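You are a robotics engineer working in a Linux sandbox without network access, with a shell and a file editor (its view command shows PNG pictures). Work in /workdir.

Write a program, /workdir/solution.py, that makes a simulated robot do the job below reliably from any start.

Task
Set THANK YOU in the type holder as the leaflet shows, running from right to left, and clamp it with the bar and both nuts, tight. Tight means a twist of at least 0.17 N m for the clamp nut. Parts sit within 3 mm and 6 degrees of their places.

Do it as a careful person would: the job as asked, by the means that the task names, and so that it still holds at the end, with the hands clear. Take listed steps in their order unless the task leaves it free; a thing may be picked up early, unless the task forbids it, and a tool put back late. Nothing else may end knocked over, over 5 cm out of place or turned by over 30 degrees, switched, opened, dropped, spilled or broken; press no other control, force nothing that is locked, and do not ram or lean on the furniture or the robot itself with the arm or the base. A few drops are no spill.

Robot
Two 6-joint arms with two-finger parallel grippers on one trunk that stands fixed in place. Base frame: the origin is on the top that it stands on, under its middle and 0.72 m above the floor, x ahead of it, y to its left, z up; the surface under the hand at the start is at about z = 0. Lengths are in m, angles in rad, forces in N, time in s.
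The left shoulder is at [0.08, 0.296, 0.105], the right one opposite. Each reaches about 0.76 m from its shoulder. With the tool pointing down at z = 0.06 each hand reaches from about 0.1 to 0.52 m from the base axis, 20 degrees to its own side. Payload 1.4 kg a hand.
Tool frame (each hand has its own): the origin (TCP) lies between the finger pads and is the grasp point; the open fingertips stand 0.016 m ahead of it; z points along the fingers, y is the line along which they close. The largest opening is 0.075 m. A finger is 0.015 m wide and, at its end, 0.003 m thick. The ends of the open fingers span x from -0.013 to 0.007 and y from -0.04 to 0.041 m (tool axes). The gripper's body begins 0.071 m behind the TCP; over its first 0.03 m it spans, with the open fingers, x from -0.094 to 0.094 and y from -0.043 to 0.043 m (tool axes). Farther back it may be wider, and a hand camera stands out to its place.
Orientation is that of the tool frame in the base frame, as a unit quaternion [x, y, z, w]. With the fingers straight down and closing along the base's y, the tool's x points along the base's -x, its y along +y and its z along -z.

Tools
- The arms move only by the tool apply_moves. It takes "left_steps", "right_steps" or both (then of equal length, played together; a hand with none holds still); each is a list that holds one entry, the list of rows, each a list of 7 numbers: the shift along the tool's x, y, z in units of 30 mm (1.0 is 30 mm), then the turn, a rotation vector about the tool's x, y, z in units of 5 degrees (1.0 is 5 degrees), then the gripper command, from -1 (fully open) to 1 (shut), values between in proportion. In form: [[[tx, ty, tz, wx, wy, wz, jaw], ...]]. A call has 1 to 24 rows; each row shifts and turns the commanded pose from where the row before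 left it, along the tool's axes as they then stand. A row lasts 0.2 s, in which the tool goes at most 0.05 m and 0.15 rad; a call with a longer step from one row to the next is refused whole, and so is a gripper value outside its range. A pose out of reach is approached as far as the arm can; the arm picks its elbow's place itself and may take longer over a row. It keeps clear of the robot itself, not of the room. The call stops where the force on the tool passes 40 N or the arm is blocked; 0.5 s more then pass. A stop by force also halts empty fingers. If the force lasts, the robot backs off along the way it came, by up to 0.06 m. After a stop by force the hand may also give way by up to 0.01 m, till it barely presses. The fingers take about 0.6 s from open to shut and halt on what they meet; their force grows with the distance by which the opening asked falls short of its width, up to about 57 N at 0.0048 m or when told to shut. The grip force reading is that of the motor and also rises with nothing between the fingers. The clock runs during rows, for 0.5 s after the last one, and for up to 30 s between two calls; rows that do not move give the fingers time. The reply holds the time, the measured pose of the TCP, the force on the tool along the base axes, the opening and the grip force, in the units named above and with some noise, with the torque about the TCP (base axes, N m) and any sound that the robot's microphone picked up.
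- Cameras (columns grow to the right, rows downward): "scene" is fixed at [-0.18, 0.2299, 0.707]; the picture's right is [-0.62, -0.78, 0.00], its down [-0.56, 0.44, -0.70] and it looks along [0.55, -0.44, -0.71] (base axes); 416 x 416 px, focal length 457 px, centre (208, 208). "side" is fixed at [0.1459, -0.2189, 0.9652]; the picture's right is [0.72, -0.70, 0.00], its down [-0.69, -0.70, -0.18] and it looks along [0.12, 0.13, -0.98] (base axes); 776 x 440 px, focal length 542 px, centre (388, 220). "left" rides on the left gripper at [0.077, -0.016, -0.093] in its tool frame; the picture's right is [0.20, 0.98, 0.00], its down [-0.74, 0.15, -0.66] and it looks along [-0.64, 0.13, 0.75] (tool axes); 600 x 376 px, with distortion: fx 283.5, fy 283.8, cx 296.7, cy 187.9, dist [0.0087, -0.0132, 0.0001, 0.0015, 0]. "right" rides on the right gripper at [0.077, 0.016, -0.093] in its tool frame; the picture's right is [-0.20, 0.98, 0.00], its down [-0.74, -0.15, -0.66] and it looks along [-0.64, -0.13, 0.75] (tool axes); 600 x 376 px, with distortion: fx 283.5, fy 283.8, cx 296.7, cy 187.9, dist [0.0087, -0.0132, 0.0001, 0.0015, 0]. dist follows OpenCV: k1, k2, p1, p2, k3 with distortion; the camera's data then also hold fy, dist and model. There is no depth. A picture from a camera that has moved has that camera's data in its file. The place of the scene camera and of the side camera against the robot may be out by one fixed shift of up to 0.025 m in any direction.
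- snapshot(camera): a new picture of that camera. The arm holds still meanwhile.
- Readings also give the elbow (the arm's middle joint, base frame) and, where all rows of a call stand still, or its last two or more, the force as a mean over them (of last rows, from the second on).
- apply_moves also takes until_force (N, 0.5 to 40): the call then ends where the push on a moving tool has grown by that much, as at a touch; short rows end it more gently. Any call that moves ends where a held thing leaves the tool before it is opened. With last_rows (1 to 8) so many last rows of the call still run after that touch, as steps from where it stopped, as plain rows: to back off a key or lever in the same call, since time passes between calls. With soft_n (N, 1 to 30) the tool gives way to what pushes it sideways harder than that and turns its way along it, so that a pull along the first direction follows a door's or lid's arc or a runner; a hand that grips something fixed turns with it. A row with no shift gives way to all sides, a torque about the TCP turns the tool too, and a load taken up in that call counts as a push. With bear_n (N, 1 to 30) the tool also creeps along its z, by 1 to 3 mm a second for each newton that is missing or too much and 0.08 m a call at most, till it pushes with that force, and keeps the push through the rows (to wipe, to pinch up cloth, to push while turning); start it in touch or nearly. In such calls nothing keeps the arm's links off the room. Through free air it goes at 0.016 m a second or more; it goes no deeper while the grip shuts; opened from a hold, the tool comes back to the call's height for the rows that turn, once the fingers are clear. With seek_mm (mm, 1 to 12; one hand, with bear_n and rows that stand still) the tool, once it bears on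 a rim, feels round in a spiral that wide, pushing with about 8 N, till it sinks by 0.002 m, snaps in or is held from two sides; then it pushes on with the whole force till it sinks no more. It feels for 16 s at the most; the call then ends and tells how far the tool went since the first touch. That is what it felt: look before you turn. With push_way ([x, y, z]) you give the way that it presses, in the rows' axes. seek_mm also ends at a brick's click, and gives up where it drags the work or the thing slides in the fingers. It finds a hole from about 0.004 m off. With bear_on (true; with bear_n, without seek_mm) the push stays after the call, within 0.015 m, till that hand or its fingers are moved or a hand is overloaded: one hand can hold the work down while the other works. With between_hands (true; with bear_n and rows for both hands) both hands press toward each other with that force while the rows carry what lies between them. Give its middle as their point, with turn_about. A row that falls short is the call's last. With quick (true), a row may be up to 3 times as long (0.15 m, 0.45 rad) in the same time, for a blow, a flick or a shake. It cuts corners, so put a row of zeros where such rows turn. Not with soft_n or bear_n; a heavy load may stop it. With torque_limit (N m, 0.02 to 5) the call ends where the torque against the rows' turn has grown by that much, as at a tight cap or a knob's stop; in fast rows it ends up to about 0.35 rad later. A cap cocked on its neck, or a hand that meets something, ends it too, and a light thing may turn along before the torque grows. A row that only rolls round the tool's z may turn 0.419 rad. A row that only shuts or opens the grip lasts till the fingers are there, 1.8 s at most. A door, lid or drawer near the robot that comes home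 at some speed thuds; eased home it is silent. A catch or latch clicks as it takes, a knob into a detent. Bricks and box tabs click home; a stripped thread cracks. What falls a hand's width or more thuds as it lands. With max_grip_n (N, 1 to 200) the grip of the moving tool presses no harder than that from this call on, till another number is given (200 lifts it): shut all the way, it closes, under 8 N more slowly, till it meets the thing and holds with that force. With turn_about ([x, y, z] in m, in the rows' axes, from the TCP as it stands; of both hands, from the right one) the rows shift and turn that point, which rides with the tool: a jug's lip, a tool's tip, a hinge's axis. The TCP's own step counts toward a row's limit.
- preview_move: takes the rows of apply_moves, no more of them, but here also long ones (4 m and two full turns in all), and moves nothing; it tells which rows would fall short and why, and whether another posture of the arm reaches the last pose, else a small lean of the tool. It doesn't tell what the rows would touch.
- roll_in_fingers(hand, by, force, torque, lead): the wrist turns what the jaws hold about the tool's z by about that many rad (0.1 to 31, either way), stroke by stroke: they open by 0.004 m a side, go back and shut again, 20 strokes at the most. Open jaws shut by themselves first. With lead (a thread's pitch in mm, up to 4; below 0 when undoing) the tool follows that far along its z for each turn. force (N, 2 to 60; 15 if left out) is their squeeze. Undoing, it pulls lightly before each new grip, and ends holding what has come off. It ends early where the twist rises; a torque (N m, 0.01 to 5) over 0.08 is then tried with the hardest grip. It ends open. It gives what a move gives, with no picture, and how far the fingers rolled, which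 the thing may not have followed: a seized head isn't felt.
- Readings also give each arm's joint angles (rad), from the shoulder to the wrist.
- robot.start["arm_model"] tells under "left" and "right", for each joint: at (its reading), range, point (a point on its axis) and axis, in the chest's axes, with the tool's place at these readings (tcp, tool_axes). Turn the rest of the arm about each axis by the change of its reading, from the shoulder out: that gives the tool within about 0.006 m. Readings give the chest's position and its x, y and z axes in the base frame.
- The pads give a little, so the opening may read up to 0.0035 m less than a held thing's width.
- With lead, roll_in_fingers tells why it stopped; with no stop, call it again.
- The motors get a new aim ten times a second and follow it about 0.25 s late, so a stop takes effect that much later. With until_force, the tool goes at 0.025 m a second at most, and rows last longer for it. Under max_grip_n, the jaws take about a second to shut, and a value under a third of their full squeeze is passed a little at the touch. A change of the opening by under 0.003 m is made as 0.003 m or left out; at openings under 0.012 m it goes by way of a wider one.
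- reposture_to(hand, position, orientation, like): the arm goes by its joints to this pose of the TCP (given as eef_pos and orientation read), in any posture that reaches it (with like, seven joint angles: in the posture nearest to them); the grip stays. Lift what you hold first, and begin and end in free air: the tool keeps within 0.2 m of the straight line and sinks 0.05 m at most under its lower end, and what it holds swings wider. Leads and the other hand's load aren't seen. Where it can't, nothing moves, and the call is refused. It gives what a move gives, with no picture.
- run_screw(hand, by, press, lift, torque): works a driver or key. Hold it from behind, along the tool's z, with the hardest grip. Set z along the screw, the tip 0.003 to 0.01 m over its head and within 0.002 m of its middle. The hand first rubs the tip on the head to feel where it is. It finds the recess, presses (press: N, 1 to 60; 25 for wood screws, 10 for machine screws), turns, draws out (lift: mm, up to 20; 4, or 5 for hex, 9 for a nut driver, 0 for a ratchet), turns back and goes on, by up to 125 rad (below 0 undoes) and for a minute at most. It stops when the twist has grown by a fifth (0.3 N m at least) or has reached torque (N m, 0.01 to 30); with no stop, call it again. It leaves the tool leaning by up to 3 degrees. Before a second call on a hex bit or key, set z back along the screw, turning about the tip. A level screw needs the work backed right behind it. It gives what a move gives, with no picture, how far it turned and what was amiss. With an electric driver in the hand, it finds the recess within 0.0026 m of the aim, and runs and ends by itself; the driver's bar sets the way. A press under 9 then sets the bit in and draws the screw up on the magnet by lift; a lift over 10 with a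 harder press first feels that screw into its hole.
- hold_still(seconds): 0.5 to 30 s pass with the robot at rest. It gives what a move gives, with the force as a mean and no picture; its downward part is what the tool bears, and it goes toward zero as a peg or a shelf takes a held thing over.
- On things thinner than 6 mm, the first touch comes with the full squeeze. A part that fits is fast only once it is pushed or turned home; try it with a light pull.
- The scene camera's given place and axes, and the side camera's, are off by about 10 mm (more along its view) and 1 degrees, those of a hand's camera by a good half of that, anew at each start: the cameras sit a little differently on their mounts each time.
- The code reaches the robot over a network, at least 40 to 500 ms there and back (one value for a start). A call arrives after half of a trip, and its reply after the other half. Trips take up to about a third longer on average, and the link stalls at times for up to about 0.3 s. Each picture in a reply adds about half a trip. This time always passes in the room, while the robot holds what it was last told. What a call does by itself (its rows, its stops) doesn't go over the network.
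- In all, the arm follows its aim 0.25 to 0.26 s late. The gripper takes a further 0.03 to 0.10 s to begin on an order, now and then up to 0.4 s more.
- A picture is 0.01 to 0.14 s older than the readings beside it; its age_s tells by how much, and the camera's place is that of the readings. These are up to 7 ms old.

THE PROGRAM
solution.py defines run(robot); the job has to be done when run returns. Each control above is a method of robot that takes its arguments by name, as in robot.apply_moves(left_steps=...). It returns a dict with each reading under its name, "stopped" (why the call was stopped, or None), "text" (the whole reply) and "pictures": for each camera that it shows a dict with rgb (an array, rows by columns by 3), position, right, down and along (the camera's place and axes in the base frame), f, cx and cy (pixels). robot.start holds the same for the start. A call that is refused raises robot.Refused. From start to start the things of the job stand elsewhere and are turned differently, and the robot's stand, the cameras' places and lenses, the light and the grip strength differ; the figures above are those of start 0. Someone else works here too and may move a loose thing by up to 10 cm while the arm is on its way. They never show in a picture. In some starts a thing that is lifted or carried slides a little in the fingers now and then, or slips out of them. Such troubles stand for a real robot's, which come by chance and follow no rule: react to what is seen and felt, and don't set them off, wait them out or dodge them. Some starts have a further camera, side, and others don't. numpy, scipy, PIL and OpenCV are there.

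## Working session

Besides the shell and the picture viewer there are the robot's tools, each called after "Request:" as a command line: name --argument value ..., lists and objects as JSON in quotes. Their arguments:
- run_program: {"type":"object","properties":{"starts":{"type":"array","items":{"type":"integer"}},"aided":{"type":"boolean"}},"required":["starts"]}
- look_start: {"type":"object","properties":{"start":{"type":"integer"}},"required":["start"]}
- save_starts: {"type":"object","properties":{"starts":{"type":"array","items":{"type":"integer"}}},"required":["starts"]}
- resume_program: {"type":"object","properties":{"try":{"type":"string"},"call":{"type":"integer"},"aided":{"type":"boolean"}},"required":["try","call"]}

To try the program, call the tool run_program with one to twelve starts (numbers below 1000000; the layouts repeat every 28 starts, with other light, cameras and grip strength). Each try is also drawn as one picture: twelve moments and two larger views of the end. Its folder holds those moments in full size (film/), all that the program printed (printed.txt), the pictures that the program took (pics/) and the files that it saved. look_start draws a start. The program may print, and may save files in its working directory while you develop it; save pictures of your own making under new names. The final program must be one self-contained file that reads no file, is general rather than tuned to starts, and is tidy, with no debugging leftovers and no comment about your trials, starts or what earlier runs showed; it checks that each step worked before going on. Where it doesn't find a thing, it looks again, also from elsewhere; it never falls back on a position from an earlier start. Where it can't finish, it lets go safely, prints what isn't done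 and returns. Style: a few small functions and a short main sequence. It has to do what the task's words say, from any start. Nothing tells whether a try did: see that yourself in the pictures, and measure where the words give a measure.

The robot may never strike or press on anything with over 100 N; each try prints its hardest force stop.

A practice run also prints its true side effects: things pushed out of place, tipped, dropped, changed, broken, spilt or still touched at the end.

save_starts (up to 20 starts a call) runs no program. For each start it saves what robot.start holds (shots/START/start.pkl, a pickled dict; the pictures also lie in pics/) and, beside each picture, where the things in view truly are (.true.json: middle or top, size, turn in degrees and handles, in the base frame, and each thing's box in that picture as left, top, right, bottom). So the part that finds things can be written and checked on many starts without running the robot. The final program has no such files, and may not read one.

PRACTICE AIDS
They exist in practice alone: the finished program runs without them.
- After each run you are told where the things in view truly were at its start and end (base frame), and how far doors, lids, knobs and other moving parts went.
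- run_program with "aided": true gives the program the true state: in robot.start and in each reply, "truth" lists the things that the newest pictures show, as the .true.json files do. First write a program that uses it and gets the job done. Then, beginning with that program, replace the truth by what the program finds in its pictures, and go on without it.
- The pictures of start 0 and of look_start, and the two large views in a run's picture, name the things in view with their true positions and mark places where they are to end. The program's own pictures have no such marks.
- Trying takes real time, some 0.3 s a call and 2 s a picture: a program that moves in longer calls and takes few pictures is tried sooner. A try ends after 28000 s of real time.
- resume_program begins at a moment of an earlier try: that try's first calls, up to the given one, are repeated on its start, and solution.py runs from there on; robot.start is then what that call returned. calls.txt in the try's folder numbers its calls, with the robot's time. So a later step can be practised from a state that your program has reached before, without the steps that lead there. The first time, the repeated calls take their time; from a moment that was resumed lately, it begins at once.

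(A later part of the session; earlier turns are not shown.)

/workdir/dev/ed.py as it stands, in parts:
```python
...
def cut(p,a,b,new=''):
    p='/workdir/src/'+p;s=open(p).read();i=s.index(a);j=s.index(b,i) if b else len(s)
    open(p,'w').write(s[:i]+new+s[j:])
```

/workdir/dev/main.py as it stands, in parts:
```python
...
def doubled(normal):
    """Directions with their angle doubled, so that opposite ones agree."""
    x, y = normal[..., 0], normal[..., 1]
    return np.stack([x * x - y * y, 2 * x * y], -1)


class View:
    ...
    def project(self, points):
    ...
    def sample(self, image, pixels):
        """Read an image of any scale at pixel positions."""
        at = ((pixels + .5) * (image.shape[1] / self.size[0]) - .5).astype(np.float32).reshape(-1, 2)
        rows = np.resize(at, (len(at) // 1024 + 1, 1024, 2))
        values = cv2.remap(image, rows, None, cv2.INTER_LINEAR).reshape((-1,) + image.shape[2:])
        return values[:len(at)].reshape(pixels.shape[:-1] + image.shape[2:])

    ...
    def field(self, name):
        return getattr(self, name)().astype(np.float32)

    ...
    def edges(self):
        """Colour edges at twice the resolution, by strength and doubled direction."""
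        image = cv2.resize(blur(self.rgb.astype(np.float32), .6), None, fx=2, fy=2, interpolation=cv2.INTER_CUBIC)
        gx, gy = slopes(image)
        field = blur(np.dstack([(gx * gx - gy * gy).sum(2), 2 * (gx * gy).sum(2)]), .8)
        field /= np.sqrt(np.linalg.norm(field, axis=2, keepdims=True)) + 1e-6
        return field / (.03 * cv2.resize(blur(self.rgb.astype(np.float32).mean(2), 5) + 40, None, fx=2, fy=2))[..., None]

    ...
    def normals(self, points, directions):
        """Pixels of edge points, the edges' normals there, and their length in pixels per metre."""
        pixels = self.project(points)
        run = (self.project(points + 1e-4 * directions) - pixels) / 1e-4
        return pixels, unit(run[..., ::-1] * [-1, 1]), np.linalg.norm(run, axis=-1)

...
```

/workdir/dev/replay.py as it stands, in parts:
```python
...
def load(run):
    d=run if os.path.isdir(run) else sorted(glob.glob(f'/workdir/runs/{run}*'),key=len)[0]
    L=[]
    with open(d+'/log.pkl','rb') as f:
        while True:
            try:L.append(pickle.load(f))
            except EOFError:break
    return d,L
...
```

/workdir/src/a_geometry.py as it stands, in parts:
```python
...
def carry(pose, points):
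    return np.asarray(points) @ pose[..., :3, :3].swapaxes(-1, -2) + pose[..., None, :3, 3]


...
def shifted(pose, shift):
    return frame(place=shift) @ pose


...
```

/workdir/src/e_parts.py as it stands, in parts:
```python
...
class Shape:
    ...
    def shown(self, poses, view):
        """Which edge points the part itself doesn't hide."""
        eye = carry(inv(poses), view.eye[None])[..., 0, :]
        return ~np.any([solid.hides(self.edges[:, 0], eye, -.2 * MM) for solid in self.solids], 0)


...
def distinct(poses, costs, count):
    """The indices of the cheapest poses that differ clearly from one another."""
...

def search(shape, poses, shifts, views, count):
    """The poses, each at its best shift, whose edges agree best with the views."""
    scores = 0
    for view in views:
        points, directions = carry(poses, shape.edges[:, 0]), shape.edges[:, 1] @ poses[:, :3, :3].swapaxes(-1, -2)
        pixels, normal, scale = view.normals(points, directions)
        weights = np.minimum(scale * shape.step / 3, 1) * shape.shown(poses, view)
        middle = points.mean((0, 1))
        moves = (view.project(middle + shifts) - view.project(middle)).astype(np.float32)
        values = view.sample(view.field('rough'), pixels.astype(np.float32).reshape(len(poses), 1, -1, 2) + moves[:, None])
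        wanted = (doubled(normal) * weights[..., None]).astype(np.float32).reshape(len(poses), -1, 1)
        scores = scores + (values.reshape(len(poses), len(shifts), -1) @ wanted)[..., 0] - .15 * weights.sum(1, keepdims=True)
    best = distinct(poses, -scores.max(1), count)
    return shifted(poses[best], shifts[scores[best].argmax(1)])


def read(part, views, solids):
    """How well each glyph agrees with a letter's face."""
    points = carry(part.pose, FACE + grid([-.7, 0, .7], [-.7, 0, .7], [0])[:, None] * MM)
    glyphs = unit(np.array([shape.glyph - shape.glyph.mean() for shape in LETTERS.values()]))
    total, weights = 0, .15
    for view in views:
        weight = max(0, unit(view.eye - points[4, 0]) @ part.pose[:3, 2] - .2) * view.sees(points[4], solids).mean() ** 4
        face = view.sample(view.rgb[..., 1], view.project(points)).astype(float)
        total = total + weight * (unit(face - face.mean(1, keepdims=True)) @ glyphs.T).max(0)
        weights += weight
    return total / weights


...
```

```bash
cd /workdir/dev; for f in build.py ed.py wrap.py again.py exp4.py o.sh w.sh s.sh holds.py pic.py; do echo "#### $f"; cat $f; done; python3 truth.py | head -70
```

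```text
#### build.py
import sys,glob,re
src=''.join(open(f).read() for f in sorted(glob.glob('/workdir/src/*.py')))
open('/workdir/dev/main.py','w').write(src+'\ndef checkpoint(*a):pass\n')
clean=''.join(l for l in src.splitlines(True) if not l.rstrip().endswith('#DEV'))
mode=sys.argv[1] if len(sys.argv)>1 else 'main'
if mode=='final': open('/workdir/solution.py','w').write(clean)
elif mode!='none':
    exp='' if mode=='main' else open(f'/workdir/dev/{mode}.py').read()
    wrap=open('/workdir/dev/wrap.py').read()
    open('/workdir/solution.py','w').write(src+'\n'+exp+'\n'+wrap)
print(len(clean.splitlines()),'lines')
#### ed.py
def sub(p,*pairs):
    p='/workdir/src/'+p;s=open(p).read()
    for a,b in zip(pairs[::2],pairs[1::2]):
        assert a in s,(p,a[:60]);s=s.replace(a,b)
    open(p,'w').write(s)
def cut(p,a,b,new=''):
    p='/workdir/src/'+p;s=open(p).read();i=s.index(a);j=s.index(b,i) if b else len(s)
    open(p,'w').write(s[:i]+new+s[j:])
#### wrap.py
import pickle as _pk, sys as _sys, time as _time, traceback as _tb
class _Logged:
    def __init__(s,robot):
        s._r=robot;s.start=robot.start;s.Refused=robot.Refused;s._f=open('log.pkl','wb');s.n=0;s._put('start',{},robot.start)
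    def _put(s,name,kw,r):
        if isinstance(r,dict) and r.get('pictures') and name!='start':
            r=dict(r);r['pictures']={c:{k:v for k,v in p.items() if k!='rgb'} for c,p in r['pictures'].items()}
        _pk.dump((name,kw,r),s._f);s._f.flush()
    def __getattr__(s,name):
        def call(**kw):
            s.n+=1
            try: r=getattr(s._r,name)(**kw)
            except s.Refused as e:
                s._put(name,kw,str(e));raise
            s._put(name,kw,r);return r
        return call
_run=run
def run(robot):
    cv2.setNumThreads(1)
    lg=_Logged(robot);out=_sys.stdout;f=open('out.txt','w',buffering=1)
    class Tee:
        fresh=True
        def write(s,t):
            f.write((f'[{lg.n}] ' if s.fresh else '')+t);s.fresh=t.endswith('\n')
        def flush(s): pass
    _sys.stdout=Tee();t=_time.time()
    np.set_printoptions(suppress=True,linewidth=200,precision=2)
    try: _run(lg)
    except Exception: f.write(_tb.format_exc());out.write(_tb.format_exc()[-600:])
    finally:
        _sys.stdout=out;f.close();print('real',round(_time.time()-t),'cpu',round(_time.process_time()),'|',open('out.txt').read().strip().split('\n')[-1][:200])
_SH={s.name:s for s in [*LETTERS.values(),UNREAD,SPACER,NUT,BAR]}
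def checkpoint(bench,tag):
    class P(_pk.Pickler):
        def persistent_id(s,o): return 'robot' if isinstance(o,_Logged) else o.name if isinstance(o,Shape) else o.__name__ if isinstance(o,type) and globals().get(o.__name__) is o and o is not Rotation else None
    with open(f'state_{tag}.pkl','wb') as f:P(f).dump(bench)
    print('CHECKPOINT',tag,'call',bench.arm.robot.n,'t',bench.arm.reply.get('time_s'))
def restore(robot,path):
    class U(_pk.Unpickler):
        def persistent_load(s,k): return robot if k=='robot' else _SH.get(k) or globals()[k]
    return U(open(path,'rb')).load()
#### again.py
"""upto(run,n): replay a run's own program from the checkpoint before call n; gives module, bench, {call: view}"""
import re,types,contextlib,io
from replay import *
from montage import montage
def upto(run,n,first=None,quiet=True):
    R=Replay(run);M=types.ModuleType('sol');sys.modules['sol']=M
    exec(compile(open(R.d+'/solution.py').read(),'solution.py','exec'),M.__dict__);cv2.setNumThreads(1)
    cps=[(int(t),int(c)) for t,c in re.findall(r'CHECKPOINT (\d+) call (\d+)',open(R.d+'/out.txt').read()) if int(c)<=(first or n)]
    R.L=R.L[:n+1] if R.number(0) is not None else 0
    V={};M.notes=[];loc=M.Arm.locate
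    def locate(s,v):
        v.call=R.n;V[R.n]=v;return loc(s,v)
    M.Arm.locate=locate;M.checkpoint=lambda *a:None
    class U(pickle.Unpickler):
        def persistent_load(s,k): return R if k=='robot' else M._SH.get(k) or M.__dict__[k]
    box=[];B=M.Bench.__init__
    M.Bench.__init__=lambda s,a:(B(s,a),box.append(s))[0]
    with contextlib.suppress(End),contextlib.redirect_stdout(io.StringIO() if quiet else sys.stdout):
        if not cps: M._run(R)
        else:
            t,R.n=cps[-1];box.append(U(open(f'{R.d}/state_{t}.pkl','rb')).load())
            steps=[(M.seat_type,i) for i in range(11)]+[(M.lay_bar,),(M.clamp,M.STUD_X[0]),(M.clamp,M.STUD_X[1])]
            with contextlib.suppress(M.Trouble):
                for s in steps[t:]: M.attempt(s[0],box[0],*s[1:])
    return M,box[0] if box else None,V
def crop(M,v,p,r=.03,models=(),size=380):
    u=v.project(p);k=r*v.focal[0]/np.linalg.norm(v.eye-p);sc=size/2/k
    A=np.array([[sc,0,size/2-u[0]*sc],[0,sc,size/2-u[1]*sc]]);im=cv2.warpAffine(v.rgb[...,::-1].copy(),A,(size,size),flags=cv2.INTER_CUBIC)
    im=(255*(im/255)**.7).astype(np.uint8)
    for P in models:
        if hasattr(P,'shape') and hasattr(P,'pose'):P=M.carry(P.pose,P.shape.edges[P.shape.shown(P.pose,v),0])
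        for w in (v.project(P)-u)*sc+size/2:
            if abs(w).max()<2000:cv2.circle(im,tuple((w*16).astype(int)),14,(0,0,255),-1,cv2.LINE_AA,4)
    cv2.putText(im,str(getattr(v,'call','')),(5,20),0,.6,(0,255,255),2)
    return im
def show(ims,c=4):
    ims=list(ims)
    while len(ims)%c and len(ims)>c:ims.append(0*ims[0])
    cv2.imwrite('/workdir/tmp/a.png',np.vstack([np.hstack(ims[i:i+c]) for i in range(0,len(ims),c)]))
def tell(bench):
    for p in bench.loose: print(p.shape.name,p.middle*1000,round(np.degrees(np.arccos(min(1,p.pose[2,2])))),round(p.score),round(p.support,2))
def bench_of(run,tag):
    import main as M
    R=Replay(run);SH={s.name:s for s in [*M.LETTERS.values(),M.UNREAD,M.SPACER,M.NUT,M.BAR]}
    class U(pickle.Unpickler):
        def persistent_load(s,k): return R if k=='robot' else SH.get(k) or M.__dict__[k]
    return U(open(f'{R.d}/state_{tag}.pkl','rb')).load()
#### exp4.py
def run(robot):
    old=restore(robot,'/workdir/runs/020_start7/state_bar.pkl');arm=old.arm
    arm.reply=robot.start;arm.track(np.delete(arm.reading('joint angles'),2));arm.adrift=True;arm.aim=arm.joints;arm.leads=LEADS
    bench=Bench(arm);bench.loose=[p for p in old.parts if p.shape is NUT];bench.placed=[p for p in old.parts if p.shape is not NUT]
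    for k,x in enumerate(STUD_X):
        checkpoint(bench,12+k)
        attempt(clamp,bench,x)
    print('DONE')
#### o.sh
#!/bin/bash
# o.sh RUN : compact out.txt
cat /workdir/runs/$1*/out.txt | cut -c1-${2:-200} | awk '/  miss/{m=$0;n++;next} {if(n)print n,m;n=0;print}'
#### w.sh
#!/bin/bash
# w.sh RUN from to [width]: part of compact out.txt
/workdir/dev/o.sh $1 ${4:-150} | awk -v a=$2 -v b=$3 '{match($0,/\[[0-9]+\]/);n=substr($0,RSTART+1,RLENGTH-2)+0; if(n>=a&&n<=b)print}'
#### s.sh
#!/bin/bash
# s.sh RUNNO: mishaps of all starts in a run
for d in /workdir/runs/$1_start*; do echo "== ${d##*/} $(grep -c RETRY $d/out.txt) retries, $(grep -c set_down $d/out.txt) set_downs, $(grep -c '] bars' $d/out.txt) surveys, $(grep -c '] peck' $d/out.txt) pecks, cp: $(grep CHECKP $d/out.txt | awk '{printf $5" "}')"; grep -E '^\[[0-9]+\] (seat_type|lay_bar|clamp|Stopped|THANK)|Error' $d/out.txt | cut -c1-130; done
#### holds.py
import re,glob,sys,numpy as np
n=0
for f in sorted(g for a in sys.argv[1:] for g in glob.glob(f'/workdir/runs/{a}*/out.txt')):
    prev=''
    for l in open(f):
        m=re.match(r'\[(\d+)\] hold (.*?) \[(.*?)\] (-?\d+) (-?\d+) (\S+) (\S+)',l)
        if m:
            n+=1;g=np.array(m[3].split(),float)
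            if abs(.8*g[0]+.6*g[2])>1.3 or np.hypot(g[0],g[2])>2.2 or abs(g[4])>6 or float(m[6])<.5: print(f.split('/')[3][-11:],'first' if 'sight' in prev else 'LATER',l.strip())
        if 'miss' not in l:prev=l
print(n)
#### pic.py
import sys
from replay import *
from montage import montage
def pic(run,n,box=(130,90,430,376),scale=2):
    R=Replay(run);im=R.reply(n)['pictures']['right']['rgb'][...,::-1]
    im=cv2.resize(im[box[1]:box[3],box[0]:box[2]],None,fx=scale,fy=scale,interpolation=cv2.INTER_CUBIC)
    im=(255*(im/255)**.7).astype(np.uint8);cv2.putText(im,f'{run[-2:]}:{n}',(5,20),0,.7,(0,255,255),2);return im
if __name__=='__main__':
    ims=[];box=(130,90,430,376);scale=1.7
    for a in sys.argv[1:]:
        if a=='full':box=(0,0,600,376);scale=1.25;continue
        if a=='zoom':box=(200,150,380,330);scale=2.8;continue
        if '_' in a:run=a;continue
        ims.append(pic(run,int(a),box,scale))
    c=2 if box[0]==0 else 3
    while len(ims)%c and len(ims)>c:ims.append(0*ims[0])
    cv2.imwrite('/workdir/tmp/a.png',np.vstack([np.hstack(ims[i:i+c]) for i in range(0,len(ims),c)]))
0 [0.311, -0.113] -45.0 B [ 0. 45.] -45.0 16 _(-162,-95,174,off) _(-239,181,14,T29,off) _(221,45,-146) bar(60,135,-172,T5) nut(-182,136,0) nut(138,132,93) a(170,-42,0) h(-170,17,0) k(-220,18,0) n(129,65,170) o(-170,-42,0) t(265,22,-143) u(-131,76,157) y(265,-59,129)
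1 [0.311, -0.113] -45.0 B [ 0. 45.] -45.0 16 _(-190,-141,-86,off) _(-244,183,29,T21,off) _(268,86,3) bar(0,120,0) nut(-182,136,0) nut(138,107,44) a(153,-42,163) h(-170,17,0) k(-220,18,0) n(182,79,45) o(-170,-42,0) t(246,27,-66) u(-136,62,98) y(221,-42,0)
2 [0.29, -0.25] -90.0 B [ 0. 45.] -90.0 16 _(-155,-175,122,off) _(-220,78,0) _(282,99,-12,T90,off) bar(0,120,0) nut(-150,137,-153) nut(204,144,88) a(155,-61,9) h(-160,14,86) k(-220,18,0) n(170,78,0) o(-155,-39,93) t(279,62,-3,off) u(-109,82,54) y(295,-36,82,T90,off)
3 [0.311, -0.113] -45.0 B [ 0. 45.] -45.0 16 _(-144,-99,74,T90,off) _(-220,77,0) _(227,129,121) bar(0,120,0) nut(-153,183,91,off) nut(110,156,-156) a(153,-27,43) h(-163,-1,152) k(-220,18,0) n(144,81,109) o(-170,-42,0) t(284,78,101,T25,off) u(-120,79,-5) y(294,-76,-103,T90,off)
4 [0.311, -0.113] -45.0 B [ 0. 45.] -45.0 16 _(-152,-200,157,off) _(-220,77,0) _(289,108,135,T90,off) bar(12,199,178,T138,off) nut(-182,136,0) nut(213,98,16) a(170,-42,0) h(-170,17,0) k(-220,18,0) n(136,82,-87) o(-168,-66,-2) t(250,22,8) u(-170,78,0) y(221,-42,0)
5 [0.311, -0.113] -45.0 B [ 0. 45.] -45.0 16 _(-132,-144,-163,off) _(-295,200,159,off) _(242,23,57) bar(13,136,23,T23) nut(-163,186,-63,off) nut(144,166,137) a(161,-59,1) h(-170,17,0) k(-220,18,0) n(170,119,172) o(-148,-30,99) t(284,61,-180,T90,off) u(-149,87,42) y(196,-50,-138)
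6 [0.311, -0.184] -45.0 B [ 0. 45.] -45.0 16 _(-192,-88,74,off) _(-221,78,0) _(250,82,107) bar(0,120,0) nut(-182,137,0) nut(163,168,-116) a(170,-42,0) h(-151,8,136) k(-220,18,0) n(146,72,160) o(-170,-42,0) t(263,-27,-33) u(-107,65,24) y(238,-66,12)
7 [0.311, -0.113] -45.0 B [ 0. 45.] -45.0 16 _(-143,-154,-35,off) _(-220,77,0) _(158,15,60) bar(0,120,0) nut(-184,185,9,off) nut(117,154,-54) a(170,-42,0) h(-170,17,0) k(-220,18,0) n(126,72,20) o(-170,-42,0) t(267,17,-141) u(-146,81,89) y(254,-42,137)
8 [0.311, -0.113] -45.0 B [ 0. 45.] -45.0 16 _(-137,-160,-83,off) _(-248,202,52,off) _(268,-32,-128) bar(9,172,-7,T17,off) nut(-182,136,0) nut(202,115,122) a(179,-67,15) h(-170,17,0) k(-220,18,0) n(183,71,-149) o(-154,-31,27) t(240,36,82) u(-141,85,109) y(221,-42,0)
9 [0.311, -0.113] -45.0 B [ 0. 45.] -45.0 16 _(-194,-135,140,off) _(-258,187,-176,T90,off) _(264,-16,-3) bar(0,120,0) nut(-158,137,-107) nut(106,153,-49) a(170,-42,0) h(-170,17,0) k(-220,18,0) n(183,54,-125) o(-170,-42,0) t(249,23,29) u(-148,57,78) y(266,-59,79)
10 [0.311, -0.113] -45.0 B [ 0. 45.] -45.0 16 _(-132,-92,-16,T25,off) _(-293,186,133,off) _(254,114,-117) bar(0,120,0) nut(-182,136,0) nut(191,174,37,T35,off) a(170,-42,0) h(-170,17,0) k(-220,18,0) n(185,37,-161) o(-171,-57,0) t(220,18,0) u(-153,83,-43) y(221,-42,0)
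12 [0.311, -0.113] -45.0 B [ 0. 45.] -45.0 16 _(-127,-97,29,T90,off) _(-220,77,0) _(288,127,-33,T90,off) bar(-9,128,147) nut(-160,132,33) nut(146,175,120,T32,off) a(157,-54,-24) h(-158,-1,-134) k(-220,18,0) n(178,106,-30) o(-170,-42,0) t(220,18,0) u(-146,68,117) y(221,-42,0)
13 [0.311, -0.184] -45.0 B [ 0. 45.] -45.0 16 _(-215,-89,-79,off) _(-221,78,0) _(276,44,176,off) bar(-13,105,-17,T3) nut(-151,173,-28,T41,off) nut(168,175,-96,T32,off) a(177,-18,105) h(-170,18,0) k(-220,18,0) n(167,65,-6) o(-146,-53,163) t(221,37,-59) u(-165,71,-113) y(226,-66,60)
14 [0.346, -0.148] -45.0 B [ 1. 45.] -45.0 16 _(-190,-101,-155,T90,off) _(-219,78,0) _(256,86,-22) bar(1,120,0) nut(-181,137,0) nut(216,112,-16) a(161,-57,160) h(-161,19,-114) k(-219,17,0) n(126,69,73) o(-170,-42,0) t(265,47,-74) u(-127,66,80) y(198,-57,36)
15 [0.276, -0.219] -45.0 B [-0. 45.] -45.0 16 _(-105,-124,114,off) _(-272,201,-112,off) _(247,157,99) bar(-7,110,-11) nut(-182,136,0) nut(167,126,-78) a(165,-67,-8) h(-170,17,0) k(-220,18,0) n(196,59,-123) o(-170,-42,0) t(286,31,-95,T90,off) u(-154,91,-120) y(235,-56,85)
16 [0.311, -0.113] -45.0 B [ 0. 45.] -45.0 16 _(-107,-200,-67,off) _(-226,197,-140,off) _(260,79,167) bar(0,120,0) nut(-182,136,0) nut(134,131,159) a(170,-42,0) h(-170,17,0) k(-220,18,0) n(194,63,54) o(-170,-42,0) t(282,28,69,T32,off) u(-170,78,0) y(244,-66,18)
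17 [0.295, -0.095] -45.0 B [ 0. 45.] -45.0 16 _(-220,-43,0) _(-220,77,0) _(250,97,-67) bar(-21,194,-2,off) nut(-182,137,0) nut(182,138,0) a(159,-26,97) h(-170,17,0) k(-220,18,0) n(203,59,20) o(-149,-59,-110) t(301,93,142,off) u(-114,87,92) y(220,-42,0)
18 [0.311, -0.113] -45.0 B [ 0. 45.] -45.0 16 _(-109,-190,167,off) _(-220,77,0) _(239,143,-36) bar(0,120,0) nut(-208,184,-1,off) nut(113,187,117,off) a(221,-21,0) h(-170,17,0) k(-220,18,0) n(203,66,0) o(-144,-26,6) t(244,29,36) u(-144,103,-45) y(262,-47,-135)
19 [0.311, -0.113] -45.0 B [ 0. 45.] -45.0 16 _(-161,-160,169,off) _(-220,77,0) _(251,165,105) bar(45,158,17,T13,off) nut(-160,132,19) nut(149,142,-110) a(170,-42,0) h(-150,1,-63) k(-220,18,0) n(99,75,-49) o(-143,-69,-67) t(227,59,-81) u(-151,90,-45) y(221,-42,0)
20 [0.311, -0.113] -45.0 B [ 0. 45.] -45.0 16 _(-151,-91,-7,T27,off) _(-220,77,0) _(225,136,-180) bar(29,166,-15,T19,off) nut(-182,136,0) nut(154,141,64) a(170,-42,0) h(-170,17,0) k(-220,18,0) n(111,70,113) o(-170,-42,0) t(251,30,-49) u(-170,78,0) y(221,-42,0)
21 [0.311, -0.113] -45.0 B [ 0. 45.] -45.0 16 _(-117,-97,-116,T90,off) _(-220,77,0) _(280,178,103,off) bar(0,120,0) nut(-184,187,135,off) nut(198,177,78,T29,off) a(170,-42,0) h(-170,17,0) k(-220,18,0) n(170,77,0) o(-170,-42,0) t(247,59,-61) u(-170,78,0) y(221,-42,0)
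22 [0.311, -0.113] -45.0 B [ 0. 45.] -45.0 16 _(-218,-88,-17,T35,off) _(-220,77,0) _(259,21,-108) bar(-16,147,-12,T3) nut(-182,136,0) nut(213,185,179,off) a(170,-42,0) h(-144,-2,172) k(-220,18,0) n(182,33,-86) o(-170,-42,0) t(220,18,0) u(-170,78,0) y(241,-63,-144)
23 [0.311, -0.113] -45.0 B [ 0. 45.] -45.0 16 _(-141,-91,-154,T37,off) _(-220,77,0) _(250,23,-1) bar(0,120,0) nut(-198,190,177,off) nut(169,189,-58,off) a(155,-18,-103) h(-170,17,0) k(-220,18,0) n(185,54,-142) o(-170,-42,0) t(220,18,0) u(-120,81,91) y(224,-56,-115)
24 [0.311, -0.113] -45.0 B [ 0. 45.] -45.0 16 _(-124,-120,-172,off) _(-220,77,0) _(263,134,-166) bar(0,120,0) nut(-182,188,-77,off) nut(107,143,98) a(153,-38,25) h(-170,17,0) k(-220,18,0) n(200,59,51) o(-170,-42,0) t(220,18,0) u(-134,66,-105) y(267,-37,169)
25 [0.311, -0.101] -46.0 B [-0. 45.] -46.0 16 _(-130,-218,114,off) _(-221,75,0) _(286,142,23,off) bar(0,120,0) nut(-183,135,0) nut(177,129,52) a(170,-42,0) h(-166,5,82) k(-220,15,0) n(181,58,-138) o(-142,-65,-108) t(284,-36,66,off) u(-110,81,96) y(220,-41,0)
26 [0.311, -0.113] -45.0 B [ 0. 45.] -45.0 16 _(-180,-135,39,off) _(-238,194,68,off) _(231,152,52) bar(16,177,0,T29,off) nut(-160,130,-118) nut(117,116,0) a(185,-23,90) h(-151,2,-92) k(-220,18,0) n(133,71,-117) o(-170,-42,0) t(281,-8,79,T31,off) u(-152,88,-75) y(240,-54,-177)
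27 [0.276, -0.219] -45.0 B [-0. 45.] -45.0 16 _(-179,-95,-102,T90,off) _(-220,77,0) _(263,116,155) bar(46,163,-4) nut(-166,173,9,T41,off) nut(117,185,-140,off) a(170,-42,0) h(-170,17,0) k(-220,18,0) n(148,49,-95) o(-170,-42,0) t(234,33,132) u(-145,88,33) y(220,-43,0)
28 [0.311, -0.113] -45.0 B [ 0. 45.] -45.0 16 _(-162,-95,174,off) _(-239,181,14,T29,off) _(221,45,-146) bar(60,135,-172,T5) nut(-182,136,0) nut(138,132,93) a(170,-42,0) h(-170,17,0) k(-220,18,0) n(129,65,170) o(-170,-42,0) t(265,22,-143) u(-131,76,157) y(265,-59,129)
29 [0.311, -0.113] -45.0 B [ 0. 45.] -45.0 16 _(-190,-141,-86,off) _(-244,183,29,T21,off) _(268,86,3) bar(0,120,0) nut(-182,136,0) nut(138,107,44) a(153,-42,163) h(-170,17,0) k(-220,18,0) n(182,79,45) o(-170,-42,0) t(246,27,-66) u(-136,62,98) y(221,-42,0)
39 [0.311, -0.113] -45.0 B [ 0. 45.] -45.0 16 _(-110,-74,-64) _(-220,77,0) _(223,110,-117) bar(18,161,-10,T22,off) nut(-182,136,0) nut(126,187,-14,off) a(170,-42,0) h(-170,17,0) k(-220,18,0) n(196,69,-90) o(-170,-42,0) t(220,18,0) u(-146,71,51) y(221,-42,0)
```

```bash
cd /workdir; ls shots | head -3; ls shots/2/pics; python3 - <<E
import json
t=json.load(open('/workdir/shots/2/pics/000_scene.true.json'))
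for x in (t if isinstance(t,list) else t.get('things',t))[:18]: print(x)
E
cat dev/replay.py; cat dev/truth.py | head -40
```

```text
0
1
10
000_left.json
000_left.png
000_left.true.json
000_right.json
000_right.png
000_right.true.json
000_scene.json
000_scene.png
000_scene.true.json
000_side.json
000_side.png
000_side.true.json
{'name': 'type holder', 'centre': [0.29, -0.25, 0.025], 'size': [0.244, 0.076, 0.034], 'yaw': -90.0, 'tilt': 0, 'foot_top_z': [0.008, 0.042], 'box': [175, 203, 282, 296]}
{'name': 'blank spacer', 'centre': [0.115, -0.095, 0.01], 'size': [0.01, 0.023, 0.02], 'yaw': 32.0, 'tilt': 0, 'foot_top_z': [0.0, 0.02], 'box': [266, 337, 273, 355]}
{'name': 'letter t type', 'centre': [0.352, -0.529, 0.012], 'size': [0.013, 0.023, 0.023], 'yaw': -93.0, 'tilt': 0, 'foot_top_z': [0.0, 0.023], 'box': [272, 166, 284, 178]}
{'name': 'letter h type', 'centre': [0.304, -0.09, 0.02], 'size': [0.015, 0.023, 0.023], 'yaw': -4.0, 'tilt': 0, 'foot_top_z': [0.008, 0.031], 'box': [164, 284, 179, 302]}
{'name': 'letter a type', 'centre': [0.229, -0.405, 0.02], 'size': [0.016, 0.023, 0.023], 'yaw': -81.0, 'tilt': 0, 'foot_top_z': [0.008, 0.031], 'box': [294, 208, 308, 224]}
{'name': 'letter n type', 'centre': [0.368, -0.42, 0.02], 'size': [0.015, 0.023, 0.023], 'yaw': -90.0, 'tilt': 0, 'foot_top_z': [0.008, 0.031], 'box': [239, 182, 252, 197]}
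{'name': 'letter k type', 'centre': [0.308, -0.03, 0.02], 'size': [0.014, 0.023, 0.023], 'yaw': -90.0, 'tilt': 0, 'foot_top_z': [0.008, 0.031], 'box': [138, 303, 155, 323]}
{'name': 'blank spacer', 'centre': [0.368, -0.03, 0.018], 'size': [0.01, 0.023, 0.02], 'yaw': -90.0, 'tilt': 0, 'foot_top_z': [0.008, 0.028], 'box': [112, 290, 127, 307]}
{'name': 'letter y type', 'centre': [0.254, -0.545, 0.007], 'size': [0.014, 0.023, 0.023], 'yaw': -8.0, 'tilt': 90, 'foot_top_z': [0.0, 0.014], 'box': [314, 182, 320, 190]}
{'name': 'letter o type', 'centre': [0.251, -0.095, 0.02], 'size': [0.016, 0.023, 0.023], 'yaw': 3.0, 'tilt': 0, 'foot_top_z': [0.008, 0.031], 'box': [191, 295, 206, 314]}
{'name': 'letter u type', 'centre': [0.372, -0.141, 0.02], 'size': [0.014, 0.023, 0.023], 'yaw': -36.0, 'tilt': 0, 'foot_top_z': [0.008, 0.031], 'box': [152, 253, 167, 269]}
{'name': 'blank spacer', 'centre': [0.389, -0.532, 0.005], 'size': [0.01, 0.023, 0.02], 'yaw': -102.0, 'tilt': 90, 'foot_top_z': [0.0, 0.01], 'box': [258, 165, 271, 173]}
{'name': 'clamp bar', 'centre': [0.41, -0.25, 0.024], 'size': [0.232, 0.024, 0.012], 'yaw': -90.0, 'tilt': 0, 'foot_top_z': [0.018, 0.03], 'box': [136, 193, 219, 257]}
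{'name': 'clamp nut', 'centre': [0.427, -0.1, 0.012], 'size': [0.024, 0.024, 0.008], 'yaw': 117.0, 'tilt': 0, 'foot_top_z': [0.008, 0.017], 'box': [115, 258, 129, 270]}
{'name': 'clamp nut', 'centre': [0.434, -0.454, 0.012], 'size': [0.024, 0.024, 0.008], 'yaw': -2.0, 'tilt': 0, 'foot_top_z': [0.008, 0.017], 'box': [223, 171, 234, 180]}
{'name': 'foil type project board', 'centre': [0.335, -0.25, 0.009], 'size': [0.54, 0.25, 0.018], 'yaw': -90.0, 'tilt': 0, 'foot_top_z': [0.0, 0.018], 'box': [60, 162, 324, 369]}
import pickle,cv2,numpy as np,sys,glob,os
sys.path.insert(0,'/workdir/dev')
def load(run):
    d=run if os.path.isdir(run) else sorted(glob.glob(f'/workdir/runs/{run}*'),key=len)[0]
    L=[]
    with open(d+'/log.pkl','rb') as f:
        while True:
            try:L.append(pickle.load(f))
            except EOFError:break
    return d,L
class Refused(Exception):pass
class End(BaseException):pass
class Replay:
    Refused=Refused
    def __init__(s,run):
        s.d,s.L=load(run);s.start=s.L[0][2];s.n=0
    def number(s,n):
        if not hasattr(s,'_no') or callable(s._no):
            ks=sorted({int(os.path.basename(f).split('_')[0]) for f in glob.glob(s.d+'/pics/*.png')})
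            s._no=dict(zip([i for i,e in enumerate(s.L) if isinstance(e[2],dict) and e[2].get('pictures')],ks))
        return s._no[n]
    def reply(s,n):
        name,kw,r=s.L[n]
        if isinstance(r,dict) and r.get('pictures') and n:
            k=s.number(n)
            r=dict(r);r['pictures']={c:dict(p,rgb=cv2.imread(f'{s.d}/pics/{k:03d}_{c}.png')[...,::-1].copy()) for c,p in r['pictures'].items()}
        return r
    def __getattr__(s,name):
        def call(**kw):
            s.n+=1
            if s.n>=len(s.L):raise End()
            if s.L[s.n][0]!=name: print('DIVERGED at',s.n,name,s.L[s.n][0]);raise End()
            r=s.reply(s.n)
            if isinstance(r,str):raise Refused(r)
            return r
        return call
def draw(view,models,scale=1,im=None,col=(0,0,255),solids=()):
    if im is None: im=cv2.resize(view.rgb[...,::-1].copy(),None,fx=scale,fy=scale,interpolation=cv2.INTER_CUBIC)
    for P in models:
        if P.ndim==3:P=P[:,0]
        P=P[view.sees(P,solids)]
        for u in (view.project(P)+.5)*scale-.5: cv2.circle(im,tuple((u*16).astype(int)),10,col,-1,cv2.LINE_AA,4)
    return im
np.set_printoptions(suppress=True,linewidth=200,precision=2)
import json,glob,numpy as np,pickle,os
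def things(s):
    d={}
    best=[]
    for f in glob.glob(f'/workdir/shots/{s}/pics/*.true.json'):
        for t in json.load(open(f))['things']:
            k=(t['name'],tuple(t['centre']))
            d.setdefault(k,t)
    return list(d.values())
STARTS=sorted(int(os.path.basename(p)) for p in glob.glob('/workdir/shots/*'))
if __name__=='__main__':
    for s in STARTS:
        T=things(s)
        H=[t for t in T if t['name']=='type holder'][0]
        B=[t for t in T if 'board' in t['name']][0]
        a=np.radians(H['yaw']); R=np.array([[np.cos(a),np.sin(a)],[-np.sin(a),np.cos(a)]])
        o=[]
        for t in sorted(T,key=lambda t:t['name']):
            if t is H or t is B: continue
            p=R@(np.array(t['centre'][:2])-H['centre'][:2])*1000
            n=t['name'].replace('letter ','').replace(' type','').replace('blank spacer','_').replace('clamp ','')
            o.append(f"{n}({p[0]:.0f},{p[1]:.0f},{(t['yaw']-H['yaw']+180)%360-180:.0f}"+(f",T{t['tilt']}" if t['tilt'] else '')+(",off" if t['foot_top_z'][0]<0.004 else '')+")")
        pb=R@(np.array(B['centre'][:2])-H['centre'][:2])*1000
        print(s,H['centre'][:2],H['yaw'],'B',pb.round(),B['yaw'],len(T),' '.join(o))
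```

```bash
cd /workdir; dev/s.sh 032; dev/o.sh 032_start34 140 | sed -n 20,110p
```

```text
== 032_start34 0 retries, 2 set_downs, 2 surveys, 4 pecks, cp: 71 114 159 306 348 393 439 515 554 590 633 682 739 921 
[1102] THANK YOU is set and clamped.
== 032_start47 6 retries, 3 set_downs, 1 surveys, 0 pecks, cp: 65 138 181 218 294 370 420 531 569 613 656 
[435] seat_type: right hand out of reach, approached as far as the arm can
[671] seat_type: right hand out of reach, approached as far as the arm can
[687] seat_type: right hand out of reach, approached as far as the arm can
[703] seat_type: right hand out of reach, approached as far as the arm can
[717] seat_type: right hand out of reach, approached as far as the arm can
[732] seat_type: right hand out of reach, approached as far as the arm can
[734] Stopped, as right hand out of reach, approached as far as the arm can. Not done: the spacer at place 11 from the right, the 
== 032_start48 1 retries, 5 set_downs, 1 surveys, 3 pecks, cp: 65 106 145 188 223 337 383 472 508 546 588 627 724 905 
[1097] THANK YOU is set and clamped.
== 032_start54 7 retries, 12 set_downs, 7 surveys, 6 pecks, cp: 65 116 214 256 326 366 408 680 816 900 958 1487 1606 1799 
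[484] seat_type: a pose is out of reach
[524] seat_type: a pose is out of reach
[617] seat_type: a pose is out of reach
[693] seat_type: the Y is not where it was
[971] seat_type: the spacer is not where it was
[1139] seat_type: the spacer is not where it was
[1228] seat_type: the spacer is not where it was
[1973] THANK YOU is set and clamped.
== 032_start58 0 retries, 5 set_downs, 1 surveys, 4 pecks, cp: 67 110 152 225 262 302 345 389 483 521 558 662 727 893 
[176] seat_type: stopped in row 3 (right hand): the force on the tool passed its limit at 40 N (the readings are from after the st
[1066] THANK YOU is set and clamped.
== 032_start59 0 retries, 0 set_downs, 1 surveys, 0 pecks, cp: 
== 032_start61 0 retries, 0 set_downs, 6 surveys, 0 pecks, cp: 65 110 
[461] Stopped, as the T is not found. Not done: the T at place 2 from the right, the H at place 3 from the right, the A at place 4
== 032_start64 2 retries, 0 set_downs, 1 surveys, 0 pecks, cp: 65 
[124] seat_type: the spacer is not where it was
[134] seat_type: there is no way to grip the spacer
[145] seat_type: there is no way to grip the spacer
[155] seat_type: there is no way to grip the spacer
[166] seat_type: there is no way to grip the spacer
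[167] Stopped, as there is no way to grip the spacer. Not done: the spacer at place 1 from the right, the T at place 2 from the ri
1 [86]   miss [ 0.21  0.28  1.43 -0.24  0.05  0.42]
[87] sight spacer [ 0.44 -0.04 -0.21 -0.27 -0.33  1.32] 25 0.68 0.67
3 [90]   miss [-0.65  0.75  0.16  0.04  0.22  0.06]
[94] hold spacer [-0.21  0.38  0.14  0.16 -0.77  0.04] 22 22 0.87 0.0168
[97] hold spacer [ 0.26  0.37  0.09 -0.17  2.03  0.05] 17 19 0.75 0.0168
5 [102]   miss [-0.68  2.06 -0.82  0.26 -0.47  0.63]
[104] hold spacer [-0.05  0.06  0.06  0.02  0.04 -0.05] 17 18 0.76 0.0168
[105]  step (-6, 3, -4.5, 14) [-0.4  -1.05 -2.24 -0.37  0.02 -0.26] [0.9 1.1 3.1]
[106]  step (-6, -2, -6, 14) [-0.08  3.41 -0.11  0.68 -0.25  0.22] [6.1 1.7 1. ]
[107]  step (-6, -1.5, -6) [-0.41  1.24 -1.41  0.3   0.06 -0.39] [-6.8 -2.4 -1.8]
[108]  step (-6, -0.5, -8.5) [-0.98  0.48  0.53  0.21  0.12 -0.3 ] [-6.9 -0.8 -0.6]
[109]  step (3, 0, -8) [-3.04 -0.54 -2.64 -0.24  0.12  0.11] [-7.8  0.5 -1.6]
[110]  step (0, 0, -9.5) [ 0.67 -0.12 -0.41  0.01  0.2  -0.09] [ 0.5  1.1 -4.4]
[114] sight spacer [-0.71 -0.1  -0.14 -0.07  0.   -1.06] 10 0.56 0.73
[114] CHECKPOINT 1 call 114 t 220.4
[124] examine True Y Y [238.65 -66.39  19.18] 1 118 0.75 3
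[124] examine True T T [263.72 -27.2   19.22] 1 132 0.75 3
[124] plan T 0 1.3187695280449598 0.7007355392950648 tool z [ 0.27 -0.16 -0.95] [-7.01  2.5  28.91]
[127] sight T [-0.04  0.09 -0.19  0.04 -0.12 -0.44] 34 0.68 0.77
1 [128]   miss [-1.47  0.52 -0.53  0.03  0.31  0.12]
[129] sight T [-0.02  0.02 -0.28  0.15 -0.17  0.14] 36 0.7 0.71
5 [134]   miss [-2.05 -3.46 -3.55 -1.33  0.29  0.03]
[139] hold T [ 0.06  0.64  0.43 -0.01  0.56  0.5 ] 42 41 0.82 0.0168
[142] hold T [-0.09 -0.15  0.28  0.26  0.36  0.28] 43 42 0.83 0.0168
5 [147]   miss [ 0.61  0.6  -0.68  0.34 -0.2   0.24]
[149] hold T [-0.1   0.14  0.17 -0.41 -0.02 -0.16] 43 44 0.82 0.0168
[150]  step (-6, 3, -4.5, 14) [-1.09  1.3  -0.94 -0.1   0.7  -0.19] [ 0.  -2.   2.2]
[151]  step (-6, -2, -6, 14) [0.68 2.51 1.07 0.21 0.1  0.15] [4.8 5.4 1. ]
[152]  step (-6, -1.5, -6) [ 1.47  1.32 -1.11  0.5   0.16 -0.17] [-3.2 -4.9 -2.4]
[153]  step (-6, -0.5, -8.5) [ 1.33  0.72  0.1   0.07  0.02 -0.24] [-4.9 -6.2 -1.8]
[154]  step (3, 0, -8) [-2.88  0.53 -1.53  0.03  0.8   0.26] [-5.6 -1.7 -1.6]
[155]  step (0, 0, -9.5) [-0.15  0.26 -0.11  0.17  0.46 -0.15] [ 1.4 -0.5  3.5]
[159] sight T [ 0.06  0.03  0.    0.13 -0.1   0.37] 26 0.68 0.76
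[159] CHECKPOINT 2 call 159 t 305.6
[169] examine True O O [-170.    -42.4    19.04] 1 92 0.7 2
[169] examine False H unread letter [-141.34   13.8    16.43] 118 -10 0.25 3
[237] bars [(array([-2.5 , 39.4 , 16.36]), 150), (array([  0.1 , 119.85,  24.19]), 502), (array([-119.61,   44.01,   19.64]), -28)]
[237] examine True N N [145.92  72.11  19.28] 1 105 0.7 3
[237] examine True nut nut [163.22 167.87  11.99] 0 81 0.83 4
[237] examine True nut nut [-181.89  136.9    11.99] 0 67 0.73 4
[237] examine True U U [-106.99   64.68   19.26] 0 144 0.7 4
[237] examine True A A [170.08 -42.63  19.26] 0 165 0.75 4
[237] examine True spacer spacer [250.48  81.35  18.04] 1 43 0.74 2
[237] examine True spacer spacer [-191.03  -88.87   10.13] 0 94 0.79 4
[237] examine True K K [-219.94   17.35   19.27] 0 166 0.74 4
[237] examine True Y Y [238.71 -66.47  19.13] 0 117 0.69 4
[237] examine True O O [-169.94  -42.56   19.2 ] 0 158 0.71 4
[237] examine True None H [-156.33   94.03   18.85] 0 67 0.67 2
[246] examine True H H [-156.13   94.27   19.09] 0 138 0.72 3
[246] examine True nut nut [-181.99  136.61   12.21] 0 41 0.74 2
[246] plan H 0 1.0247548120246992 0.6089314303891794 tool z [-0.17  0.12 -0.98] [-6.89  2.5  28.74]
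[249] sight H [-0.08 -0.04  0.04 -0.02  0.32 -0.08] 45 0.68 0.74
1 [250]   miss [ 0.02 -1.37  0.34 -0.18 -0.01  0.04]
[251] sight H [ 0.14 -0.06  0.06  0.14  0.1   0.31] 42 0.65 0.72
5 [256]   miss [ 0.85 -1.37 -1.81 -0.71 -0.52 -0.02]
[261] hold H [ 0.35 -0.23 -1.33 -0.65  2.27 -0.03] 18 31 0.74 0.0171
[264] set_down 0.46951769960344525 [190.  20.   8.] [0. 0. 1.] [ 0.23 -0.02 -0.97]
[265] hold H [-0.12  0.14 -0.15 -0.27 -1.31  0.31] 30 31 0.74 0.0171
1 [266]   miss [ 0.19  0.54  1.59  0.43 -0.15 -0.09]
[279] examine True H H [192.33  20.53  19.08] 0 154 0.75 3
[279] plan H 0 1.0181839086576023 0.6023605270220826 tool z [ 0.21 -0.   -0.98] [-6.89  2.5  28.74]
[282] sight H [-0.03  0.03  0.16  0.5  -0.03 -0.83] 54 0.75 0.73
2 [284]   miss [1.23 0.02 1.92 0.32 0.08 0.02]
[285] sight H [ 0.06  0.07 -0.03  0.3  -0.27  0.4 ] 46 0.68 0.73
2 [287]   miss [ 0.56  0.16 -0.55  0.19  0.35  0.08]
[291] hold H [ 0.02  0.28 -0.53 -0.3   1.92  0.03] 31 33 0.72 0.0171
[294] hold H [-0.    0.21 -0.24 -0.37 -1.   -0.2 ] 29 31 0.71 0.0171
1 [295]   miss [ 0.31 -0.5  -0.56 -0.33 -0.11 -0.09]
[296] hold H [ 0.33 -0.12 -0.33  0.27  0.33 -0.2 ] 30 35 0.71 0.0171
[297]  step (-6, 3, -4.5, 14) [-0.83 -1.14 -0.02 -0.42  0.32  0.02] [ 1.2 -2.1  3.6]
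[298]  step (-6, -2, -6, 14) [-1.14  2.44  2.36  0.73 -0.29  0.15] [4.1 2.7 1.3]
[299]  step (-6, -1.5, -6) [ 0.38  1.8   0.11  0.62 -0.14 -0.15] [-3.4 -3.3 -2.5]
[300]  step (-6, -0.5, -8.5) [ 0.38  0.81  2.61  0.62 -0.14 -0.17] [-4.2 -3.9 -2. ]
[301]  step (3, 0, -8) [-3.23  0.09 -0.74 -0.   -0.19  0.22] [-8.1  0.2 -2.5]
[302]  step (0, 0, -9.5) [-0.49  0.45  0.47  0.01 -0.04  0.25] [-6.  -1.4 -1.5]
[306] sight H [-0.    0.06 -0.09 -0.31 -0.19 -1.78] 42 0.74 0.67
[306] CHECKPOINT 3 call 306 t 585.4
[316] examine True A A [170.07 -42.52  19.13] 1 132 0.72 3
[316] plan A 0 0.5890896475576073 0.3800327210223005 tool z [ 0.1  0.  -1. ] [-5.65  2.5  28.43]
[319] sight A [ 0.11 -0.07 -0.19  0.11  0.19 -0.69] 54 0.78 0.77
1 [320]   miss [-1.19  1.27  1.21  0.05 -0.04 -0.07]
[321] sight A [ 0.1  -0.05 -0.15  0.    0.09 -0.27] 56 0.79 0.77
5 [326]   miss [-0.17 -0.09 -0.99  0.08 -0.25 -0.13]
[331] hold A [ 0.29  0.31 -0.02 -0.27  0.16 -0.21] 28 30 0.73 0.0171
[334] hold A [ 0.07  0.16 -0.04 -0.39  0.4  -0.14] 28 28 0.73 0.0171
3 [337]   miss [-0.49  0.31 -0.64 -0.08  0.73  0.37]
[338] hold A [ 0.15 -0.17 -0.07  0.    0.5   0.04] 32 33 0.78 0.0171
[339]  step (-6, 3, -4.5, 14) [ 1.49 -0.22  1.56  0.13 -0.39 -0.15] [ 6.  -0.8  0.9]
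[340]  step (-6, -2, -6, 14) [ 1.39  2.58  3.42  0.74 -0.51  0.07] [5.5 3.3 0.8]
[341]  step (-6, -1.5, -6) [ 0.22  0.75 -1.61  0.37 -0.18 -0.02] [-5.8 -3.7 -2.7]
[342]  step (-6, -0.5, -8.5) [ 0.74  0.11  0.54  0.28 -0.25 -0.14] [-4.8 -3.3 -2.5]
```

```bash
cd /workdir/dev; cp -r ../src ../tmp/src_bak3; python3 - <<'E'
from ed import *
cut('e_parts.py','def search(','def read(','''def agreement(shape, poses, shifts, view):
    """For each pose and shift, how well a shape's edges agree with a view."""
    points, directions = carry(poses, shape.edges[:, 0]), shape.edges[:, 1] @ poses[:, :3, :3].swapaxes(-1, -2)
    pixels, normal, scale = view.normals(points, directions)
    weights = np.minimum(scale * shape.step / 3, 1) * shape.shown(poses, view)
    middle = points.mean((0, 1))
    moves = (view.project(middle + shifts) - view.project(middle)).astype(np.float32)
    values = view.sample(view.field('rough'), pixels.astype(np.float32)[:, None] + moves[:, None])
    wanted = (doubled(normal) * weights[..., None]).astype(np.float32).reshape(len(poses), -1, 1)
    return (values.reshape(len(poses), len(shifts), -1) @ wanted)[..., 0] - .15 * weights.sum(1, keepdims=True)


def search(shape, poses, shifts, views, count):
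    """The poses, each at its best shift, that agree best with the views."""
    scores = np.vstack([sum(agreement(shape, batch, shifts, view) for view in views)
                        for batch in np.array_split(poses, len(poses) // 36 + 1)])
    best = distinct(poses, -scores.max(1), count)
    return shifted(poses[best], shifts[scores[best].argmax(1)])


''')
E
python3 build.py none; ./o.sh 032_start61 150 | head -60 | cut -c1-150
```

```text
1723 lines
[16] [0.71 0.71 0.71 0.71 0.71 0.71 0.71]
[65] bars [(array([ 13.06, 134.53,  24.78]), 286), (array([-95.38,  96.47,   8.81]), -143), (array([124.99, 178.94,   9.42]), -17)]
[65] examine True None K [-220.12   17.08   19.34] 0 125 0.65 4
[65] examine True None H [-169.93   17.23   19.35] 0 119 0.66 4
[65] examine True None U [-149.42   86.97   19.01] 0 99 0.63 4
[65] examine True None A [161.03 -59.74  19.06] 0 126 0.65 4
[65] examine True None O [-148.52  -29.96   19.16] 0 141 0.67 4
[65] examine True None N [169.57 117.88  20.04] 0 78 0.54 4
[65] examine True None Y [195.4  -50.51  18.99] 0 107 0.64 4
[65] examine True None nut [-163.76  185.58    4.25] 0 66 0.7 4
[65] examine True None spacer [242.11  22.28  18.1 ] 0 60 0.65 4
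[65] examine True None spacer [-132.05 -144.35   10.05] 0 56 0.58 4
[65] examine True None spacer [-295.17  199.98   10.4 ] 0 35 0.55 3
[65] examine True None nut [143.09 165.85  12.1 ] 1 60 0.8 4
[65] CHECKPOINT 0 call 65 t 121.0
[75] examine True spacer spacer [242.14  22.31  18.21] 0 55 0.61 3
[75] examine True None unread letter [283.31  59.91   6.19] 85 38 0.65 3
[75] plan spacer 0 0.9155237426494804 0.49970036101396076 tool z [ 0.12  0.17 -0.98] [-1.39  2.5  29.24]
[78] sight spacer [ 0.37 -0.86  0.05  0.17 -0.61 -1.19] 34 0.78 0.55
1 [79]   miss [-0.3  -0.55 -2.42  0.02  0.28  0.04]
[80] sight spacer [ 0.    0.88 -0.1   0.21 -0.53 -0.67] 35 0.78 0.66
5 [85]   miss [-0.11 -0.63 -0.82 -0.47  0.16 -0.39]
[90] hold spacer [-1.01 -0.3   0.07  0.03 -2.52  0.13] 19 19 0.77 0.017
[93] hold spacer [ 0.06  0.18 -0.11 -0.38 -0.27  0.72] 12 12 0.62 0.0168
5 [98]   miss [-0.09 -0.11  1.88  0.18 -0.79 -0.33]
[100] hold spacer [ 0.02  0.17 -0.07  0.07  0.12  0.11] 14 14 0.67 0.0168
[101]  step (-6, 3, -4.5, 14) [-1.47 -1.55 -0.2  -0.43  0.3  -0.01] [-0.8  0.5  2.9]
[102]  step (-6, -2, -6, 14) [-0.3   2.7   3.5   0.45 -0.16 -0.12] [5.6 4.  2.2]
[103]  step (-6, -1.5, -6) [-0.13  1.81 -1.54  0.42  0.11 -0.11] [-6.8 -3.5 -2.6]
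[104]  step (-6, -0.5, -8.5) [ 0.09  1.28  0.95  0.36  0.14 -0.04] [-6.  -2.8 -1.6]
[105]  step (3, 0, -8) [-3.3   0.66 -0.89  0.08  0.23 -0.36] [-8.5 -0.6 -1.8]
[106]  step (0, 0, -9.5) [-0.6  -0.09  0.61  0.05  0.23 -0.36] [3.  3.9 0.1]
[110] sight spacer [-1.27 -0.33 -0.1   0.06 -0.1   0.32] 15 0.65 0.59
[110] CHECKPOINT 1 call 110 t 246.2
[119] examine True unread letter spacer [282.67  59.71   8.94] 81 54 0.65 3
[186] bars [(array([ 14.21, 132.83,  27.51]), 101), (array([ 1.53, 45.34, 18.94]), 48), (array([  -8.5 , -288.34,    5.66]), -49)]
[186] examine True N N [169.54 118.3   19.39] 0 123 0.62 4
[186] examine True spacer spacer [-131.92 -144.41   10.25] 0 43 0.59 3
[186] examine True K K [-219.96   17.33   19.4 ] 0 126 0.65 4
[186] examine True U U [-149.36   87.08   19.1 ] 0 51 0.62 2
[186] examine True A A [161.09 -59.7   19.04] 0 105 0.62 4
[186] examine True O O [-148.51  -29.97   19.23] 0 160 0.69 4
[186] examine True H H [-170.01   17.08   18.94] 1 117 0.63 4
[186] examine True Y Y [195.36 -50.18  19.06] 1 95 0.61 4
[186] examine True nut nut [-164.07  185.59    4.22] 1 65 0.69 4
[186] examine True spacer spacer [-295.07  200.26   10.18] 0 40 0.51 4
[186] examine True nut nut [142.78 165.41  12.09] 0 38 0.78 2
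[186] examine False spacer unread letter [282.6   53.67   6.85] 98 0 0.35 4
[255] bars [(array([ 13.28, 136.61,  22.37]), 333), (array([ 5.79, 42.69, 17.03]), 97), (array([-116.44,   34.56,   14.97]), -45)]
[255] examine True U U [-149.4    87.32   18.9 ] 1 103 0.64 4
[255] examine True A A [161.2  -59.71  19.42] 0 122 0.63 4
[255] examine True O O [-148.31  -29.86   19.53] 0 121 0.65 4
[255] examine True N N [169.45 118.56  19.22] 0 100 0.65 3
[255] examine True spacer spacer [-132.5  -144.21   10.33] 0 60 0.58 4
[255] examine True nut nut [143.19 165.97  11.81] 1 72 0.75 4
[255] examine True spacer spacer [-295.13  200.18   11.03] 4 41 0.67 2
[255] examine True nut nut [-163.81  185.89    4.04] 0 48 0.67 3
[255] examine True H H [-169.98   17.34   19.26] 0 102 0.61 4
[255] examine True Y Y [195.39 -50.46  19.33] 0 81 0.57 4
[323] bars [(array([ 13.95, 135.35,  24.03]), 219), (array([-1.79, 40.49, 17.6 ]), 110), (array([-369.23,  -88.6 ,    2.11]), -126)]
```

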